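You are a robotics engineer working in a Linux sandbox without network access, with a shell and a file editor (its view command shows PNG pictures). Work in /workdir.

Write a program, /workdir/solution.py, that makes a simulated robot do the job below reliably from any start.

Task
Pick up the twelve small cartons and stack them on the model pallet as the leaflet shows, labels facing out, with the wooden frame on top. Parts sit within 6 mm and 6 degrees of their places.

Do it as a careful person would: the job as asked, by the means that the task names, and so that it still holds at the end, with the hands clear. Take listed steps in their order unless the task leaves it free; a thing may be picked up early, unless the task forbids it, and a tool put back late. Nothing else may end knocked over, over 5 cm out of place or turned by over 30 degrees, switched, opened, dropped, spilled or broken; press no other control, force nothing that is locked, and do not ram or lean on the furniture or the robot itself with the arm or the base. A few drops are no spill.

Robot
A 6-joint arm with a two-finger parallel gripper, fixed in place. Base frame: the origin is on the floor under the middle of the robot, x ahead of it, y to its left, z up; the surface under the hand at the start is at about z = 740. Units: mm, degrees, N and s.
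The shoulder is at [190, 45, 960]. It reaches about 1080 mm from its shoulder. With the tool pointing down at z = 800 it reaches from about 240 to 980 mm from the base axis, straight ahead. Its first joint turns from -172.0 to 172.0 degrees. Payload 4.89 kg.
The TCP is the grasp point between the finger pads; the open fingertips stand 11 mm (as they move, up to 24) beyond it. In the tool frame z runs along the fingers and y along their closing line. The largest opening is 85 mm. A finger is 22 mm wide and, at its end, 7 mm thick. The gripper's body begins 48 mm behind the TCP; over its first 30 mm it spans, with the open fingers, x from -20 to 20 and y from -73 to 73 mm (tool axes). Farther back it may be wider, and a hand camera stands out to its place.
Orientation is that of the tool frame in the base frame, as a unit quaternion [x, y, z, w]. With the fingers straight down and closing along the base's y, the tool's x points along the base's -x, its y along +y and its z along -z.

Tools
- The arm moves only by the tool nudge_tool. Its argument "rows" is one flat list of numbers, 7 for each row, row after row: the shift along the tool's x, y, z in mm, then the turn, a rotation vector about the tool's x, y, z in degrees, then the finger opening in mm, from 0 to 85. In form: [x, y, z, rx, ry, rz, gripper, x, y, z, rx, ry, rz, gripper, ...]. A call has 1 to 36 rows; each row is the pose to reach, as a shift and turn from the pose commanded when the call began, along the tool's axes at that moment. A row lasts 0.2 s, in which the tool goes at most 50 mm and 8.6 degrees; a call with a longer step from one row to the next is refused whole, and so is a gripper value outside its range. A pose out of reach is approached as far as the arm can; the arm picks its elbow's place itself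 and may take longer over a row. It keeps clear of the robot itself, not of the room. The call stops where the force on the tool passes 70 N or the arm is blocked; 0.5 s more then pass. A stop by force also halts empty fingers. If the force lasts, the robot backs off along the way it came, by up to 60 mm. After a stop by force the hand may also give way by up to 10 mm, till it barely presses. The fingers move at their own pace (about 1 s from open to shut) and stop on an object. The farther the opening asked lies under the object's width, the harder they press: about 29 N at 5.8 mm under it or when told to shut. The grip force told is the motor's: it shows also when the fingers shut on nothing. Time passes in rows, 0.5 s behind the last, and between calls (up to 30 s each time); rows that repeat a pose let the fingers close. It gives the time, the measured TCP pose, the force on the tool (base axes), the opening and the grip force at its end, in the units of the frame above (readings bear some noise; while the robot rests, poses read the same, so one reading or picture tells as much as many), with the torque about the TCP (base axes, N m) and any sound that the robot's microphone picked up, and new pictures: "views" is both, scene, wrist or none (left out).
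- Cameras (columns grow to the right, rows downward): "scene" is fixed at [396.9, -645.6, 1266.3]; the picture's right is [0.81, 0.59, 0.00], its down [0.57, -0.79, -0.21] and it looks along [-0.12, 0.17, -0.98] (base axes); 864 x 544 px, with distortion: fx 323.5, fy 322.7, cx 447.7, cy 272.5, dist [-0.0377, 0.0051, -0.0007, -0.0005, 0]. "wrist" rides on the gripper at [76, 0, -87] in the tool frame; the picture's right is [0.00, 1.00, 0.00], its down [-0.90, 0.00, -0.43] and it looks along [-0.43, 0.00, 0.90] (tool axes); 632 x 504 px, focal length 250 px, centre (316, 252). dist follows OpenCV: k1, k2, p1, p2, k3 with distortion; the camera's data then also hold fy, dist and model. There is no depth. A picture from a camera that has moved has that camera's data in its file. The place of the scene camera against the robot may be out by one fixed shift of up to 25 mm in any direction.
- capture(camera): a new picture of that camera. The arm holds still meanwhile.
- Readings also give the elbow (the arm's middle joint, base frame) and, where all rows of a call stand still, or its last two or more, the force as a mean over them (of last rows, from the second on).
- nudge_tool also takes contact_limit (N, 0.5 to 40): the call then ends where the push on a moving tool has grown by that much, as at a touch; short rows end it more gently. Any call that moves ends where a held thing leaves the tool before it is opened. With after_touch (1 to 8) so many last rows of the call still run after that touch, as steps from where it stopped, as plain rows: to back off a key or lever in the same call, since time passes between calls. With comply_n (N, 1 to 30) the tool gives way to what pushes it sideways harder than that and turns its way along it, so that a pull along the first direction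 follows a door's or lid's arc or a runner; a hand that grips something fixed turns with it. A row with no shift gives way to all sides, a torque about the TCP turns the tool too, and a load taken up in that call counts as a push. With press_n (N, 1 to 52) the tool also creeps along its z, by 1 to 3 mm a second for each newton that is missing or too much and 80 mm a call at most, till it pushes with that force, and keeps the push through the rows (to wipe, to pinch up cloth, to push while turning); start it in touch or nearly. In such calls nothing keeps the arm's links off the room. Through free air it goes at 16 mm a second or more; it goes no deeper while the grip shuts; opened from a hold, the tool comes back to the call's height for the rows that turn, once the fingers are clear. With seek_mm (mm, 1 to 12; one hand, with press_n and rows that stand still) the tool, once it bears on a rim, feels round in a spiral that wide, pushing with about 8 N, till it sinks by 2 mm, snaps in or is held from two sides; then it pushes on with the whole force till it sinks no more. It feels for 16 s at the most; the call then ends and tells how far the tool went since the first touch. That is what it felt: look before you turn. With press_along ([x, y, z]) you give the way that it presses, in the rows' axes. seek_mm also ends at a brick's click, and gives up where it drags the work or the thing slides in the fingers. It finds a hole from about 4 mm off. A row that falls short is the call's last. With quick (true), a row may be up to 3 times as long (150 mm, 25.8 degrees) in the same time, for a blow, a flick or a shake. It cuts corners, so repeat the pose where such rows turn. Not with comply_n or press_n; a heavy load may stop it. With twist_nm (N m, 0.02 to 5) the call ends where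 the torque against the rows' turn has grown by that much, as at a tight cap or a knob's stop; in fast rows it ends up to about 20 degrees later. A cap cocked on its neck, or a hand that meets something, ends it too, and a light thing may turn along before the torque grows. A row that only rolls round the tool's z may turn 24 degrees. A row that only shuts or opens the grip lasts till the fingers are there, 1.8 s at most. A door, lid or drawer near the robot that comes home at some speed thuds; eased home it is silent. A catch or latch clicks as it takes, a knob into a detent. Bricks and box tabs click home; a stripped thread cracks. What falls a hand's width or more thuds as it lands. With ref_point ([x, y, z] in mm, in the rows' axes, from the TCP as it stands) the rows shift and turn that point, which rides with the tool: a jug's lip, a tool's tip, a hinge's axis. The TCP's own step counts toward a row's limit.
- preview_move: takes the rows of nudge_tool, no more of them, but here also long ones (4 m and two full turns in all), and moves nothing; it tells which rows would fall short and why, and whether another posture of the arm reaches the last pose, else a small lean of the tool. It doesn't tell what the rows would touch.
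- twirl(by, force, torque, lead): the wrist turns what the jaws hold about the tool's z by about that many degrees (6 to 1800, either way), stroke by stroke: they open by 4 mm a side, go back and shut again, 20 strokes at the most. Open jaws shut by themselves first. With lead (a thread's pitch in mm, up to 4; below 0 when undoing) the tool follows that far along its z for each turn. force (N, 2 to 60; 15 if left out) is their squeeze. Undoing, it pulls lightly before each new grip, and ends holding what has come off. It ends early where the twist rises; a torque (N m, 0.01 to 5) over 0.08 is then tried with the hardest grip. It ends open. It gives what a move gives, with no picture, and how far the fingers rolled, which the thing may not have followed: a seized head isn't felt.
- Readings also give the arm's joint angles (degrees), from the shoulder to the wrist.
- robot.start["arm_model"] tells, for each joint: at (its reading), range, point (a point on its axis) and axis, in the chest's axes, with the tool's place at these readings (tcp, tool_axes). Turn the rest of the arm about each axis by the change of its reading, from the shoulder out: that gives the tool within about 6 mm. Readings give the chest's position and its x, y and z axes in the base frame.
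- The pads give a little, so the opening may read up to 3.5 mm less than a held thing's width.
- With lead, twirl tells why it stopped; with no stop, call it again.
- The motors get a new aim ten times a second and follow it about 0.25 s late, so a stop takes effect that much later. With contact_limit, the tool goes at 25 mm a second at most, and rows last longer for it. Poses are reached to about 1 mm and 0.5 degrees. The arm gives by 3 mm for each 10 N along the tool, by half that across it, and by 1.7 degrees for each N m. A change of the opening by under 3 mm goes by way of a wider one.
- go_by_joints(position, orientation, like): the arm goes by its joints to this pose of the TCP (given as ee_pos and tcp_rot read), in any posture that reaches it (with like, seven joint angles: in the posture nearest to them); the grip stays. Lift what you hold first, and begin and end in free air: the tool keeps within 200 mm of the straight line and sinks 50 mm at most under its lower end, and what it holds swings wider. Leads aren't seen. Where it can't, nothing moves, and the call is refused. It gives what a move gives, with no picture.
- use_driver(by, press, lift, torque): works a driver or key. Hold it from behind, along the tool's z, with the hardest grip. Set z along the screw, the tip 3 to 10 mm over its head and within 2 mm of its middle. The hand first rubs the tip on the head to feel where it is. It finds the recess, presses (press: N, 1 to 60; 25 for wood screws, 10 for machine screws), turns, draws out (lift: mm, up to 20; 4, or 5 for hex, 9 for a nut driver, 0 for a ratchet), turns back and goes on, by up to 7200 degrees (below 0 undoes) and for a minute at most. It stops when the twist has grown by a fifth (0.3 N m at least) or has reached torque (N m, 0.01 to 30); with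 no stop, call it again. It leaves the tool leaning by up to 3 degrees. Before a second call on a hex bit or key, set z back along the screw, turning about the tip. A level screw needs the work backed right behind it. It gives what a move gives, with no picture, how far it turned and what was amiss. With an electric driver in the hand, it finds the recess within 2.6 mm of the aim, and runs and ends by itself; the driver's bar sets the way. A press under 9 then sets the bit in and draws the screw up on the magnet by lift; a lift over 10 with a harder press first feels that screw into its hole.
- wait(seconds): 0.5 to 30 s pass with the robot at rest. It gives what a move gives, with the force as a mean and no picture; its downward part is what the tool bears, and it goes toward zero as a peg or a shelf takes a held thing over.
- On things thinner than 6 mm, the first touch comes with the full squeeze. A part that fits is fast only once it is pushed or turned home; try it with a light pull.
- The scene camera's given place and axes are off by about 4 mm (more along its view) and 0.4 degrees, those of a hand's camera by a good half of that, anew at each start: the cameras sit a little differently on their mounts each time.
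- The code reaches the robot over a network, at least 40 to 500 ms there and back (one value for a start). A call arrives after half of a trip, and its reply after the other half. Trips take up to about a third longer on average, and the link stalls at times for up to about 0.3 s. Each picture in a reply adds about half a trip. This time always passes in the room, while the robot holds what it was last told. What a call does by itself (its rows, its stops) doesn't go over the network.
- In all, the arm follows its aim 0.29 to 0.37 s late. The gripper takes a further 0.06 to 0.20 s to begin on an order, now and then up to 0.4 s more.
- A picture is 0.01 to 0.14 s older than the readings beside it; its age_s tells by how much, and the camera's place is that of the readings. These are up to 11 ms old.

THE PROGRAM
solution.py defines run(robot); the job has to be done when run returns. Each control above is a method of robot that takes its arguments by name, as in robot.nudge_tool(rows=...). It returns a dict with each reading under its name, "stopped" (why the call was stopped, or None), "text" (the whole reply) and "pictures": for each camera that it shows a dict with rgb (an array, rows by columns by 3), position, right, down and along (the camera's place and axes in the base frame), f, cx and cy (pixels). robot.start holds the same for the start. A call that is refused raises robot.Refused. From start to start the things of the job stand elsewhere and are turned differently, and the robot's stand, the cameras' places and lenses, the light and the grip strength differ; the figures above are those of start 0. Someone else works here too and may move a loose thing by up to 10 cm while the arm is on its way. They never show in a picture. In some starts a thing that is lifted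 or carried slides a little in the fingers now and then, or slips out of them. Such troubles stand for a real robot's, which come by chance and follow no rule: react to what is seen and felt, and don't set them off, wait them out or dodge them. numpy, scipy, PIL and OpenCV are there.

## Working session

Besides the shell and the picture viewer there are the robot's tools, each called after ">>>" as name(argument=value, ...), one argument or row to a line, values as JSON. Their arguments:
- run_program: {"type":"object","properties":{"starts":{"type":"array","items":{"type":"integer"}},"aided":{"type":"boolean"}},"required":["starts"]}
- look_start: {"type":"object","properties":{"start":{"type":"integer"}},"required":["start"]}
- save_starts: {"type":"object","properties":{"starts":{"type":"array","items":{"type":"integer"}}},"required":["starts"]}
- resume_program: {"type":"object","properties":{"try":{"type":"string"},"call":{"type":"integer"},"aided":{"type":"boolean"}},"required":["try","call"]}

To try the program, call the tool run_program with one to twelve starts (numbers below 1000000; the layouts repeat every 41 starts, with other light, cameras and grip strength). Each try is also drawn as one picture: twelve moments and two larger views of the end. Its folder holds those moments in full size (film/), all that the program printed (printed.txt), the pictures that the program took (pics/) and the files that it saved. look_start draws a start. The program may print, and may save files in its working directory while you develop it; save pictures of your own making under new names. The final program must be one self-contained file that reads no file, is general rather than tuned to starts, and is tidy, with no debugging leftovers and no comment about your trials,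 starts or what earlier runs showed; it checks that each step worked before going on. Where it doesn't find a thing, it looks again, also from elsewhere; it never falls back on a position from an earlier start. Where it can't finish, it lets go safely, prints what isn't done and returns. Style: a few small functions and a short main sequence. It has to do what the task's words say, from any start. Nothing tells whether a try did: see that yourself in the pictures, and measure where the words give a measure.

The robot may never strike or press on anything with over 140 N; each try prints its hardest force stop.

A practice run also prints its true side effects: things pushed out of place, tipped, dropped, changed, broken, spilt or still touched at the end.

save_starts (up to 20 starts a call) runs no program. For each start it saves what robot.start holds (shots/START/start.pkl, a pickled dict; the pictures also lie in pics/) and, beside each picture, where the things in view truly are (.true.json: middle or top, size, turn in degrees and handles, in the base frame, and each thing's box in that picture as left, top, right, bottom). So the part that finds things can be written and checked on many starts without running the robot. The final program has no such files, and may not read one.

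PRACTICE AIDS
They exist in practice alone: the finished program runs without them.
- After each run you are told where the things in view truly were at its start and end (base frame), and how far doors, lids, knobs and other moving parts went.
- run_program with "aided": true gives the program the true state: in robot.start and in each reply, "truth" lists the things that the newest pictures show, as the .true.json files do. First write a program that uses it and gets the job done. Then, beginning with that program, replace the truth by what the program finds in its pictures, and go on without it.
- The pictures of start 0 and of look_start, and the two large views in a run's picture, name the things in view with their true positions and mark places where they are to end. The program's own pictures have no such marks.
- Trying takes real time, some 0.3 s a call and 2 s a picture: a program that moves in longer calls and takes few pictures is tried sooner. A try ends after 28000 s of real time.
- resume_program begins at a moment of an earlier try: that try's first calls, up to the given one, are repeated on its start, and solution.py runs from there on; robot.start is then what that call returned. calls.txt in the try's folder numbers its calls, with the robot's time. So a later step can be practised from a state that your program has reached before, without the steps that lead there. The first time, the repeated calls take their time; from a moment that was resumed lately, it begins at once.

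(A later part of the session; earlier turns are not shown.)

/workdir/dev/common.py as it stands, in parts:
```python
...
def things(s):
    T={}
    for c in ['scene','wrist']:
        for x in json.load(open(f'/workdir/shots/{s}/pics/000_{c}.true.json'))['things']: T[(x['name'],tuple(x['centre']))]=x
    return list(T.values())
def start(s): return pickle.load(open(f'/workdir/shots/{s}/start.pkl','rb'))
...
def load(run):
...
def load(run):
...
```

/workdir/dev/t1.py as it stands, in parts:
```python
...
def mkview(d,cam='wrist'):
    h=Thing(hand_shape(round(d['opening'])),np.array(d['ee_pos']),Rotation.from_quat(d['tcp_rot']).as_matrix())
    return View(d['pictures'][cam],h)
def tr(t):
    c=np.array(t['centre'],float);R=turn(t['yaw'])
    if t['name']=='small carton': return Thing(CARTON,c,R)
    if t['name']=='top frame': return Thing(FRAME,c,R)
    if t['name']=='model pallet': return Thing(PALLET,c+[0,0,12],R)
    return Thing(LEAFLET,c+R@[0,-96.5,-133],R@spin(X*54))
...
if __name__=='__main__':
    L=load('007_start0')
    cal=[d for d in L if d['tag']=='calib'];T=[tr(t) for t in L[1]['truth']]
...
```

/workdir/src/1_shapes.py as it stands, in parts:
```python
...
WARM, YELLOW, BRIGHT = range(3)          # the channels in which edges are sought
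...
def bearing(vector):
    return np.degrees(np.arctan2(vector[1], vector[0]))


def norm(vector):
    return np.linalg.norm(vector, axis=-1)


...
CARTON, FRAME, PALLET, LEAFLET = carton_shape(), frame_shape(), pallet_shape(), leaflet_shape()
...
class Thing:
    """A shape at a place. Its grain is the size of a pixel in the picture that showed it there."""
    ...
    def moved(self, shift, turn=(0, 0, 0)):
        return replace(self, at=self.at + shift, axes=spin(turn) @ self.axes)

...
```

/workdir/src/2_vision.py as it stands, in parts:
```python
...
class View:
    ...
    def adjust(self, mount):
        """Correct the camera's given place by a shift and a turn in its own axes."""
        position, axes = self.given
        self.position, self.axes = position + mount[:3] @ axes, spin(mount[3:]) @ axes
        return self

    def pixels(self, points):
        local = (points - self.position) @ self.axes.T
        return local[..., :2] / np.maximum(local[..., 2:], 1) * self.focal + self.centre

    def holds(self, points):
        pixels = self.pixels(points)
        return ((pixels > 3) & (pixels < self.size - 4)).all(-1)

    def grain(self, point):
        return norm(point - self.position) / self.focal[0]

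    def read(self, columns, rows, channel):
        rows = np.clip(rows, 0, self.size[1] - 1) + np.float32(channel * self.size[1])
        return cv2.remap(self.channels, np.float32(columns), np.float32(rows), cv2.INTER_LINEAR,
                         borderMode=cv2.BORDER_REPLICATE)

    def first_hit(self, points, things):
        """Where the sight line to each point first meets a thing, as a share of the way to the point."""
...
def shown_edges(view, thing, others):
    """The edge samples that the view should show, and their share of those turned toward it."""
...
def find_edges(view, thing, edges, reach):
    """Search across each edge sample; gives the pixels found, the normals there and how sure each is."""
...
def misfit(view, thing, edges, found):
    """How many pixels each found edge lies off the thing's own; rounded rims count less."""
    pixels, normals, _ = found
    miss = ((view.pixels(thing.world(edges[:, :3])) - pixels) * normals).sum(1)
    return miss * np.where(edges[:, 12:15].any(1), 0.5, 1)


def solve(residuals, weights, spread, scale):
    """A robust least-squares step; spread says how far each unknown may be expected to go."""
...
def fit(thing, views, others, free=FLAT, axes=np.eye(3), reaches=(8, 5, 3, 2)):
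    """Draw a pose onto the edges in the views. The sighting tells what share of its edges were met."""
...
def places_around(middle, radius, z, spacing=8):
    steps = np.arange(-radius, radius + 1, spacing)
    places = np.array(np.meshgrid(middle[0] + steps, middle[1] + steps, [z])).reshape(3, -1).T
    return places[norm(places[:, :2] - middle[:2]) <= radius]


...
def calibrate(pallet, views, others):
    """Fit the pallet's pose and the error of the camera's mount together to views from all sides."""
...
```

View /workdir/dev/a.png

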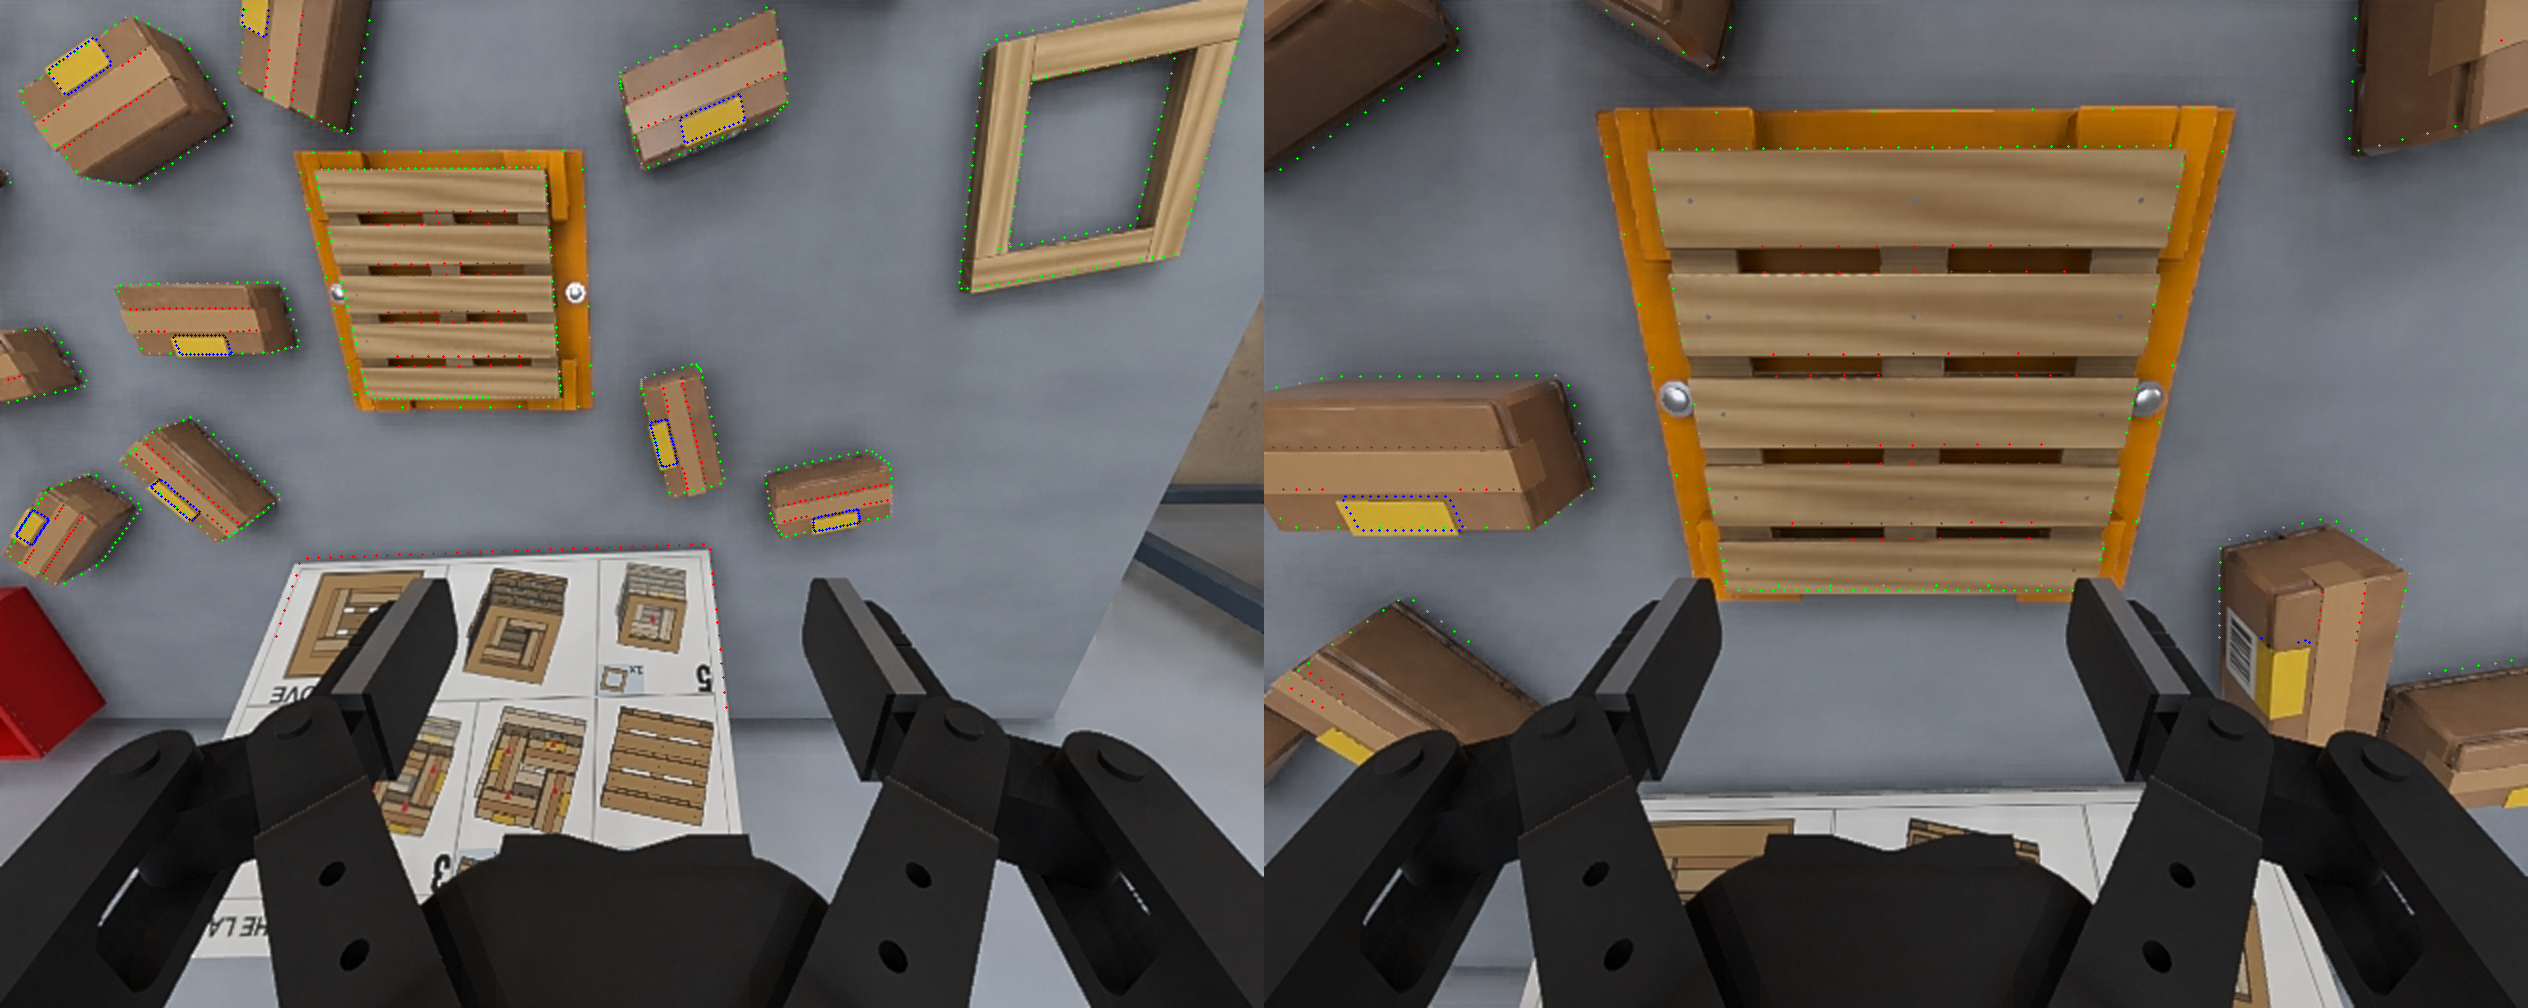

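View /workdir/start0/pics/000_scene.png

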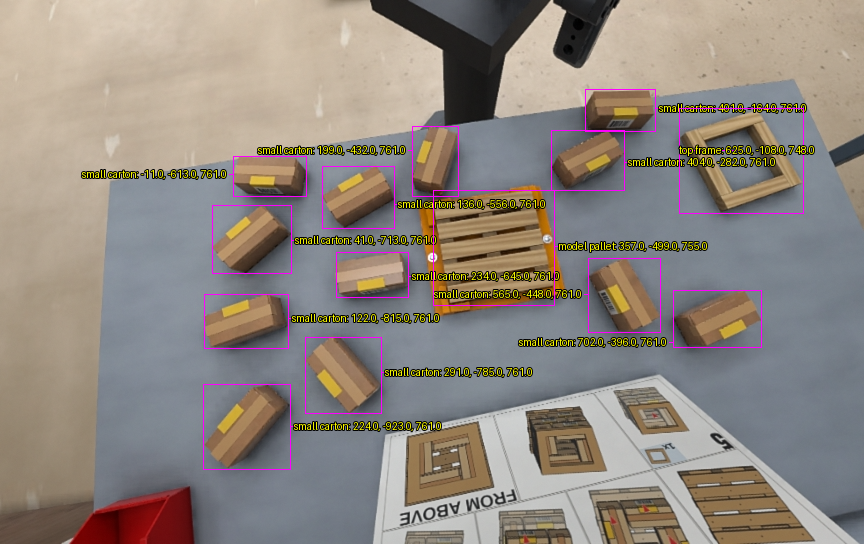

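```bash
cd /workdir; cat > dev/t2.py <<'E'
from t1 import *
from scipy.optimize import least_squares
from scipy.sparse import lil_matrix
def groups(shape):
    e=shape.edges;keys=[]
    for r in e:
        rim=r[12:15].any()
        if rim:
            k=('rim',tuple(abs(np.sign(r[6:9])).astype(int)), int(np.sign(r[8])), 'hole' if shape is FRAME and abs(r[:2]).max()<53 else '')
        else:
            o=np.sign(r[6:9]).astype(int)
            k=(int(r[15]),round(r[16],2),tuple(o if shape is CARTON and o[0]==0 else abs(o)),tuple(r[9:12].astype(int)))
        keys.append(str(k).replace('np.int64','').replace('np.float64',''))
    return keys
for run in ['007_start0']:
    L=load(run)
    cal=[d for d in L if d['tag']=='calib'];T=[tr(t) for t in L[1]['truth']]
    P=[t for t in T if t.shape is PALLET][0];O=[t for t in T if t is not P]
    p,m,q=calibrate(P,[mkview(d) for d in cal+L[1:2]],O)
    obs=[];poses={};G={}
    for d in L:
        v=mkview(d).adjust(m);T=[tr(t) for t in d['truth']]
        for t in T:
            if t.shape is LEAFLET or norm(t.at-d['ee_pos'])<40 or v.grain(t.at)>1.7: continue
            O=[o for o in T if o is not t]
            s=fit(t,[v],O)
            e,sh=shown_edges(v,s.thing,O)
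            if sh<.3 or len(e)<15: continue
            f=find_edges(v,s.thing,e,3)
            k=poses.setdefault((t.shape.name,tuple(t.at)),len(poses))
            ks=groups(t.shape);idx=[np.where((t.shape.edges==r).all(1))[0][0] for r in e]
            g=np.array([G.setdefault(t.shape.name+ks[i],len(G)) for i in idx])
            obs.append((v,t,k,e,f,g))
    nP,nG=len(poses),len(G)
    def res(x):
        mm=m+x[:6];pp=x[8:8+3*nP].reshape(-1,3);gg=x[8+3*nP:].reshape(-1,2);out=[]
        for v,t,k,e,f,g in obs:
            v.adjust(mm);e=e.copy();rim=e[:,12:15].any(1)[:,None]
            e[:,:3]+=np.where(rim,gg[g,:1]*e[:,9:12]+gg[g,1:]*e[:,12:15],gg[g,:1]*e[:,6:9]+gg[g,1:]*e[:,9:12])
            c=v.centre.copy();fo=v.focal.copy();v.focal=fo*(1+x[6]*0)
            out.append(misfit(v,t.moved([*pp[k,:2],0],[0,0,pp[k,2]]),e,f)*f[2]);v.focal=fo
        return np.concatenate(out+[pp.ravel()/.4,gg.ravel()/2,x[6:8]])
    x=np.zeros(8+3*nP+2*nG);r0=res(x)
    J=np.array([(res(np.eye(len(x))[i]*.01)-r0)/.01 for i in range(len(x))])
    for w in(3,1.5,.7,.7,.7,.7):
        W=1/(1+((r0+x@J)/w)**2);W[-(3*nP+2*nG+2):]=1
        H=(J*W)@J.T;x=np.linalg.solve(H,-(J*W)@r0)
    sd=np.sqrt(np.diag(np.linalg.inv(H)))*.5
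    print('mount',m+x[:6],sd[:6]);r=res(x);allg=np.concatenate([o[5] for o in obs]);sure=np.concatenate([o[4][2] for o in obs])
    for k,i in sorted(G.items()): print(k,x[8+3*nP:].reshape(-1,2)[i],sd[8+3*nP:].reshape(-1,2)[i],(allg==i).sum(),'sure %.2f'%sure[allg==i].mean(),'mad %.2f'%np.median(abs(r[:len(allg)][(allg==i)&(sure>.5)])))
    print(x[8:8+3*nP].reshape(-1,3).T)
E
cd dev; time python t2.py
```

```text
mount [ 0.9   1.91 -1.65 -0.08  0.22 -0.02] [0.03 0.12 0.23 0.01 0.01 0.01]
carton('rim', ((0), (1), (1)), -1, '') [ 0.12 -1.77] [0.08 0.3 ] 438 sure 0.86 mad 0.12
carton('rim', ((0), (1), (1)), 1, '') [ 0.23 -0.38] [0.05 0.28] 768 sure 0.98 mad 0.28
carton('rim', ((1), (0), (1)), -1, '') [ 0.44 -1.7 ] [0.11 0.35] 239 sure 0.90 mad 0.14
carton('rim', ((1), (0), (1)), 1, '') [ 0.6  -0.48] [0.11 0.3 ] 284 sure 0.95 mad 0.32
carton('rim', ((1), (1), (0)), 0, '') [-0.25 -0.42] [0.09 0.08] 433 sure 0.94 mad 0.21
carton(1, (0.18), ((0), (-1), (0)), ((0), (0), (1))) [ 0.71 -0.87] [0.03 0.26] 1074 sure 0.88 mad 0.36
carton(1, (0.18), ((0), (0), (-1)), ((0), (-1), (0))) [ 2.15 -0.11] [0.49 0.33] 64 sure 0.92 mad 0.29
carton(1, (0.18), ((0), (1), (0)), ((0), (0), (1))) [0.17 0.11] [0.03 0.26] 994 sure 1.00 mad 0.17
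carton(1, (0.18), ((1), (0), (0)), ((0), (0), (1))) [0.17 0.14] [0.02 0.26] 779 sure 0.99 mad 0.21
carton(2, (0.17), ((0), (-1), (0)), ((0), (0), (1))) [-0.33  0.5 ] [0.03 0.26] 738 sure 0.99 mad 0.22
carton(2, (0.17), ((0), (1), (0)), ((0), (0), (1))) [-0.16  0.57] [0.03 0.26] 1421 sure 1.00 mad 0.23
pallet(0, (-0.35), ((0), (1), (0)), ((0), (0), (1))) [ 0.55 -0.83] [0.04 0.28] 458 sure 0.80 mad 0.24
pallet(0, (-0.35), ((1), (0), (0)), ((0), (0), (1))) [0.28 0.2 ] [0.05 0.28] 283 sure 0.90 mad 0.17
pallet(0, (0.5), ((0), (1), (0)), ((0), (0), (1))) [0.51 2.01] [0.1  0.51] 145 sure 0.77 mad 0.79
pallet(0, (0.5), ((1), (0), (0)), ((0), (0), (1))) [ 0.77 -0.76] [0.07 0.31] 137 sure 0.98 mad 0.15
pallet(2, (0.5), ((0), (1), (0)), ((0), (0), (1))) [0.19 0.01] [0.02 0.27] 554 sure 1.00 mad 0.23
[[ 0.01  0.58  0.17  0.23  0.35  0.29 -0.03  0.08  0.26  0.3  -0.29  0.16 -0.21  0.45  0.3  -0.36  0.58  0.2   0.23  0.14 -0.36 -0.1 ]
 [-0.88 -1.54 -0.55 -0.88 -1.09 -0.92 -1.02 -1.61 -1.1  -0.9  -0.64 -0.95 -1.08 -1.26 -1.23 -0.43 -1.28 -1.36 -0.51 -0.79 -0.8  -0.66]
 [-0.34  0.46  0.03 -0.07  0.32  0.37 -0.14  0.19 -0.14  0.3  -0.28  0.09 -0.33 -0.5  -0.29  0.22 -0.4   0.07 -0.28  0.19  0.21  0.36]]
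real	0m10.642s
user	0m9.880s
sys	0m0.524s
```

```bash
cd /workdir; grep -o "\[['\"].*" runs/007_start0/printed.txt | sort | uniq -c | sort -rn | head -12 | cut -c1-260; tail -5 runs/007_start0/printed.txt | cut -c1-300; python - <<'E'
import sys; sys.path.insert(0,'dev')
from t1 import *
import scipy; print(scipy.__version__, cv2.__version__)
print(start(0)['arm_model'])
for s in range(40):
    d=start(s);v=mkview(d);T=[tr(t) for t in things(s)]
    C=np.array([t.at for t in T if t.shape is CARTON]);C=C[v.holds(C)&(v.first_hit(C,v.hand)>1)]
    px=v.pixels(C);w=v.read(px[:,:1],px[:,1:],WARM).ravel() if len(C) else np.zeros(1)
    G=places_around([t for t in T if t.shape is PALLET][0].at,250,740,20);G=G[v.holds(G)&(v.first_hit(G,v.hand+T)>1)];px=v.pixels(G)
    g=v.read(px[:,:1],px[:,1:],WARM).ravel() if len(G) else np.zeros(1)
    sc=d['pictures']['scene'];mid=np.array(sc['position'])+np.array(sc['along'])*(740-sc['position'][2])/sc['along'][2]
    P=[t for t in T if t.shape is PALLET][0]
    print(s,d['chest position'],d['ee_pos'],'carton %.2f..%.2f table %.2f..%.2f'%(w.min(),w.max(),*np.percentile(g,[10,90])),'mid',round(bearing(mid-[60,0,0])),'pallet',round(bearing(P.at-[60,0,0])),round(norm((P.at-[60,0,0])[:2])), 'span',[round(f(bearing(t.at-[60,0,0]) for t in T)) for f in(min,max)])
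E
```

```text
      3 ["stopped in row 5: the force on the tool changed by as much as was asked; the commanded pose now lies on the row's line, as far along as the tool got"]
      3 ["stopped in row 4: the force on the tool changed by as much as was asked; the commanded pose now lies on the row's line, as far along as the tool got"]
      1 ['stopped in row 8: the held thing left the tool; the commanded pose is now the measured one']
      1 ['out of reach, approached as far as the arm can: row 20 (row 20: joint 6 at its end (1 is at the shoulder); short by 3.0 mm and 1.0 degrees)']
      1 ["stopped in row 7: the force on the tool changed by as much as was asked; the commanded pose now lies on the row's line, as far along as the tool got"]
      1 ["stopped in row 6: the force on the tool changed by as much as was asked; the commanded pose now lies on the row's line, as far along as the tool got"]
      1 ["run"](Robot())
      1 ["refused"])
      1 ["out of reach, approached as far as the arm can: row 10 (row 10: the arm would meet the robot's body; short by 7.0 mm and 3.0 degrees)"]
      1 ["out of reach, approached as far as the arm can: row 1 (row 1: the arm would meet the robot's body; short by 36.0 mm and 1.0 degrees)"]
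      1 ["out of reach, approached as far as the arm can: row 1 (row 1: the arm would meet the robot's body; short by 3.0 mm and 0.0 degrees)"]
    return self._answer()
           ~~~~~~~~~~~~^^
Refused: row 1 steps farther than a row can; nothing moved
1.16.1 4.12.0
{'at': [-70.77, 0.83, 0.0, 96.97, 97.8, 90.0, -70.77], 'range': [[-170.0, 170.0], [-95.0, 112.0], [0.0, 0.0], [2.0, 164.0], [-66.0, 273.0], [-170.0, 170.0], [-175.0, 175.0]], 'point': [[60.0, 0.0, 0.0], [190.3, 45.5, 0.0], [190.3, 45.5, 0.0], [68.6, -3.5, 425.0], [196.6, -370.2, 371.8], [316.5, -328.4, 371.8], [349.4, -422.8, 271.8]], 'axis': [[0.0, 0.0, 1.0], [0.9442, 0.3294, 0.0], [0.0, 0.0, 0.0], [0.9442, 0.3294, 0.0], [-0.9442, -0.3294, 0.0], [-0.3294, 0.9442, 0.0], [0.0, 0.0, -1.0]], 'slides': [False, False, False, False, False, False, False], 'tcp': [349.4, -422.8, 129.7], 'tool_axes': [[-1.0, 0.0, 0.0], [0.0, 1.0, 0.0], [0.0, 0.0, -1.0]]}
0 [-0.1, -0.1, 960.2] [349.6, -422.9, 1089.7] carton 0.08..0.18 table -0.04..-0.03 mid -64 pallet -59 581 span [-97, -11]
1 [-0.0, -0.1, 959.9] [228.8, -505.9, 997.1] carton 0.19..0.37 table 0.00..0.03 mid -71 pallet -44 663 span [-79, -11]Traceback (most recent call last):
  File "<stdin>", line 9, in <module>
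IndexError: list index out of range
```

```bash
cd /workdir; python - <<'E'
import sys; sys.path.insert(0,'dev')
from t1 import *
for s in range(40):
    d=start(s);v=mkview(d);T=[tr(t) for t in things(s)]
    P=([t for t in T if t.shape is PALLET]+[Thing(PALLET,np.mean([t.at for t in T],0),np.eye(3))])[0]
    C=np.array([t.at for t in T if t.shape is CARTON]);C=C[v.holds(C)&(v.first_hit(C,v.hand)>1)]
    px=v.pixels(C);w=v.read(px[:,:1],px[:,1:],WARM).ravel() if len(C) else np.zeros(1)
    G=places_around(P.at,250,740,20);G=G[v.holds(G)&(v.first_hit(G,v.hand+T)>1)];px=v.pixels(G)
    g=v.read(px[:,:1],px[:,1:],WARM).ravel() if len(G) else np.zeros(1)
    sc=d['pictures']['scene'];mid=np.array(sc['position'])+np.array(sc['along'])*(740-sc['position'][2])/sc['along'][2]
    print(s,np.round(d['ee_pos']),round(d['joint angles'][0]),round(d['joint angles'][6]),'carton %.2f..%.2f table %.2f..%.2f'%(w.min(),w.max(),*np.percentile(g,[10,90])),'mid',round(bearing(mid-[60,0,0])),'pallet',round(bearing(P.at-[60,0,0])),round(norm((P.at-[60,0,0])[:2])), 'span',[round(f(bearing(t.at-[60,0,0]) for t in T)) for f in(min,max)],len(T),d['arm_model']['point'][0])
E
```

```text
0 [ 350. -423. 1090.] -71 -71 carton 0.08..0.18 table -0.04..-0.03 mid -64 pallet -59 581 span [-97, -11] 14 [60.0, 0.0, 0.0]
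1 [ 229. -506.  997.] -86 -86 carton 0.19..0.37 table 0.00..0.03 mid -71 pallet -44 663 span [-79, -11] 14 [60.0, 0.0, 0.0]
2 [ 443. -182. 1089.] -44 -44 carton 0.20..0.36 table -0.01..0.24 mid -47 pallet -56 668 span [-87, -8] 13 [60.0, 0.0, 0.0]
3 [ 406. -195.  999.] -49 -49 carton 0.27..0.37 table 0.02..0.03 mid -55 pallet -44 713 span [-81, -10] 14 [60.0, 0.0, 0.0]
4 [ -83. -771. 1013.] -110 -110 carton 0.21..0.34 table 0.01..0.06 mid -78 pallet -60 725 span [-88, -21] 13 [60.0, 0.0, 0.0]
5 [ 534. -255. 1011.] -43 -43 carton 0.20..0.37 table 0.01..0.02 mid -69 pallet -54 620 span [-94, -16] 14 [60.0, 0.0, 0.0]
6 [ 215. -415. 1022.] -87 -87 carton 0.19..0.36 table -0.01..0.00 mid -65 pallet -48 714 span [-86, -11] 14 [60.0, 0.0, 0.0]
7 [ 564. -198. 1049.] -36 -36 carton 0.20..0.38 table 0.02..0.03 mid -46 pallet -49 564 span [-88, -7] 14 [60.0, 0.0, 0.0]
8 [ -11. -507. 1013.] -113 -113 carton 0.18..0.20 table -0.02..0.44 mid -63 pallet -58 586 span [-92, -14] 13 [60.0, 0.0, 0.0]
9 [ 375. -277. 1054.] -60 -60 carton 0.17..0.28 table -0.03..-0.01 mid -49 pallet -40 715 span [-74, -7] 14 [60.0, 0.0, 0.0]
10 [ 378. -387.  996.] -66 -66 carton 0.23..0.40 table 0.04..0.05 mid -58 pallet -54 620 span [-94, -10] 14 [60.0, 0.0, 0.0]
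11 [ 247. -463. 1016.] -84 -84 carton 0.22..0.36 table 0.03..0.05 mid -54 pallet -44 663 span [-80, -12] 14 [60.0, 0.0, 0.0]
12 [ 518. -169. 1076.] -36 -36 carton 0.21..0.29 table 0.01..0.02 mid -45 pallet -49 614 span [-82, -11] 14 [60.0, 0.0, 0.0]
13 [ 599. -146. 1090.] -29 -29 carton 0.19..0.34 table 0.02..0.05 mid -50 pallet -40 616 span [-82, -7] 14 [60.0, 0.0, 0.0]
14 [ 296. -338. 1051.] -74 -74 carton 0.15..0.33 table -0.04..-0.02 mid -69 pallet -44 663 span [-76, -7] 14 [60.0, 0.0, 0.0]
15 [ 188. -445. 1034.] -91 -91 carton 0.21..0.36 table 0.00..0.02 mid -70 pallet -44 613 span [-83, -8] 14 [60.0, 0.0, 0.0]
16 [ 412. -437. 1038.] -65 -65 carton 0.11..0.25 table -0.01..0.01 mid -77 pallet -44 713 span [-81, -12] 14 [60.0, 0.0, 0.0]
17 [ 214. -443.  990.] -88 -88 carton 0.25..0.40 table 0.05..0.09 mid -55 pallet -40 615 span [-83, -5] 14 [60.0, 0.0, 0.0]
18 [ 117. -571. 1038.] -98 -98 carton 0.22..0.30 table 0.03..0.49 mid -55 pallet -52 715 span [-73, -14] 13 [60.0, 0.0, 0.0]
19 [ 163. -613. 1088.] -93 -93 carton 0.20..0.36 table -0.01..0.25 mid -52 pallet -58 752 span [-82, -19] 13 [60.0, 0.0, 0.0]
20 [ 334. -470. 1077.] -74 -74 carton 0.18..0.37 table -0.00..0.01 mid -50 pallet -44 663 span [-85, -15] 14 [60.0, 0.0, 0.0]
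21 [ 331. -383. 1069.] -71 -71 carton 0.17..0.34 table -0.02..-0.01 mid -44 pallet -53 669 span [-92, -13] 14 [60.0, 0.0, 0.0]
22 [ 588. -113. 1039.] -26 -26 carton 0.22..0.23 table 0.02..0.51 mid -50 pallet -54 716 span [-81, -19] 13 [60.0, 0.0, 0.0]
23 [ 118. -480. 1081.] -99 -99 carton 0.15..0.35 table -0.01..0.24 mid -72 pallet -49 708 span [-84, -13] 13 [60.0, 0.0, 0.0]
24 [ 299. -384. 1039.] -75 -75 carton 0.16..0.31 table 0.01..0.03 mid -61 pallet -54 570 span [-91, -12] 14 [60.0, 0.0, 0.0]
25 [ 333. -456. 1028.] -74 -74 carton 0.15..0.37 table -0.01..0.01 mid -61 pallet -40 665 span [-71, -12] 14 [60.0, 0.0, 0.0]
26 [ 300. -568. 1025.] -80 -80 carton 0.15..0.31 table -0.01..0.00 mid -60 pallet -49 614 span [-90, -9] 14 [60.0, 0.0, 0.0]
27 [  84. -582. 1080.] -101 -101 carton 0.17..0.34 table -0.02..0.20 mid -68 pallet -57 624 span [-93, -11] 13 [60.0, 0.0, 0.0]
28 [ 463. -323. 1080.] -54 -54 carton 0.19..0.21 table -0.01..0.00 mid -58 pallet -53 669 span [-89, -23] 14 [60.0, 0.0, 0.0]
29 [  42. -596. 1026.] -105 -105 carton 0.20..0.36 table 0.01..0.46 mid -81 pallet -53 689 span [-85, -14] 13 [60.0, 0.0, 0.0]
30 [ 113. -468. 1052.] -100 -100 carton 0.19..0.37 table 0.00..0.20 mid -64 pallet -58 605 span [-88, -7] 13 [60.0, 0.0, 0.0]
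31 [-112. -768. 1035.] -112 -112 carton 0.22..0.32 table 0.02..0.16 mid -91 pallet -66 729 span [-91, -18] 11 [60.0, 0.0, 0.0]
32 [ 604.  -43. 1017.] -19 -19 carton 0.23..0.40 table 0.03..0.52 mid -43 pallet -48 748 span [-81, -11] 13 [60.0, 0.0, 0.0]
33 [  23. -633. 1033.] -106 -105 carton 0.19..0.34 table -0.01..0.21 mid -73 pallet -58 741 span [-84, -22] 13 [60.0, 0.0, 0.0]
34 [ 286. -359. 1042.] -76 -76 carton 0.15..0.36 table -0.00..0.01 mid -58 pallet -48 714 span [-85, -12] 14 [60.0, 0.0, 0.0]
35 [ 497. -136. 1080.] -34 -34 carton 0.17..0.36 table -0.03..0.24 mid -45 pallet -51 698 span [-82, -18] 13 [60.0, 0.0, 0.0]
36 [ 563.  -69. 1087.] -23 -23 carton 0.19..0.36 table -0.00..0.50 mid -81 pallet -58 599 span [-89, -14] 13 [60.0, 0.0, 0.0]
37 [ 442. -427. 1006.] -62 -62 carton 0.14..0.36 table -0.01..0.00 mid -54 pallet -44 663 span [-82, -12] 15 [60.0, 0.0, 0.0]
38 [ 100. -604. 1042.] -99 -99 carton 0.19..0.32 table -0.02..0.24 mid -77 pallet -45 638 span [-79, -4] 13 [60.0, 0.0, 0.0]
39 [ 524. -261. 1054.] -44 -44 carton 0.10..0.19 table -0.03..-0.02 mid -62 pallet -44 613 span [-92, -13] 14 [60.0, 0.0, 0.0]
```

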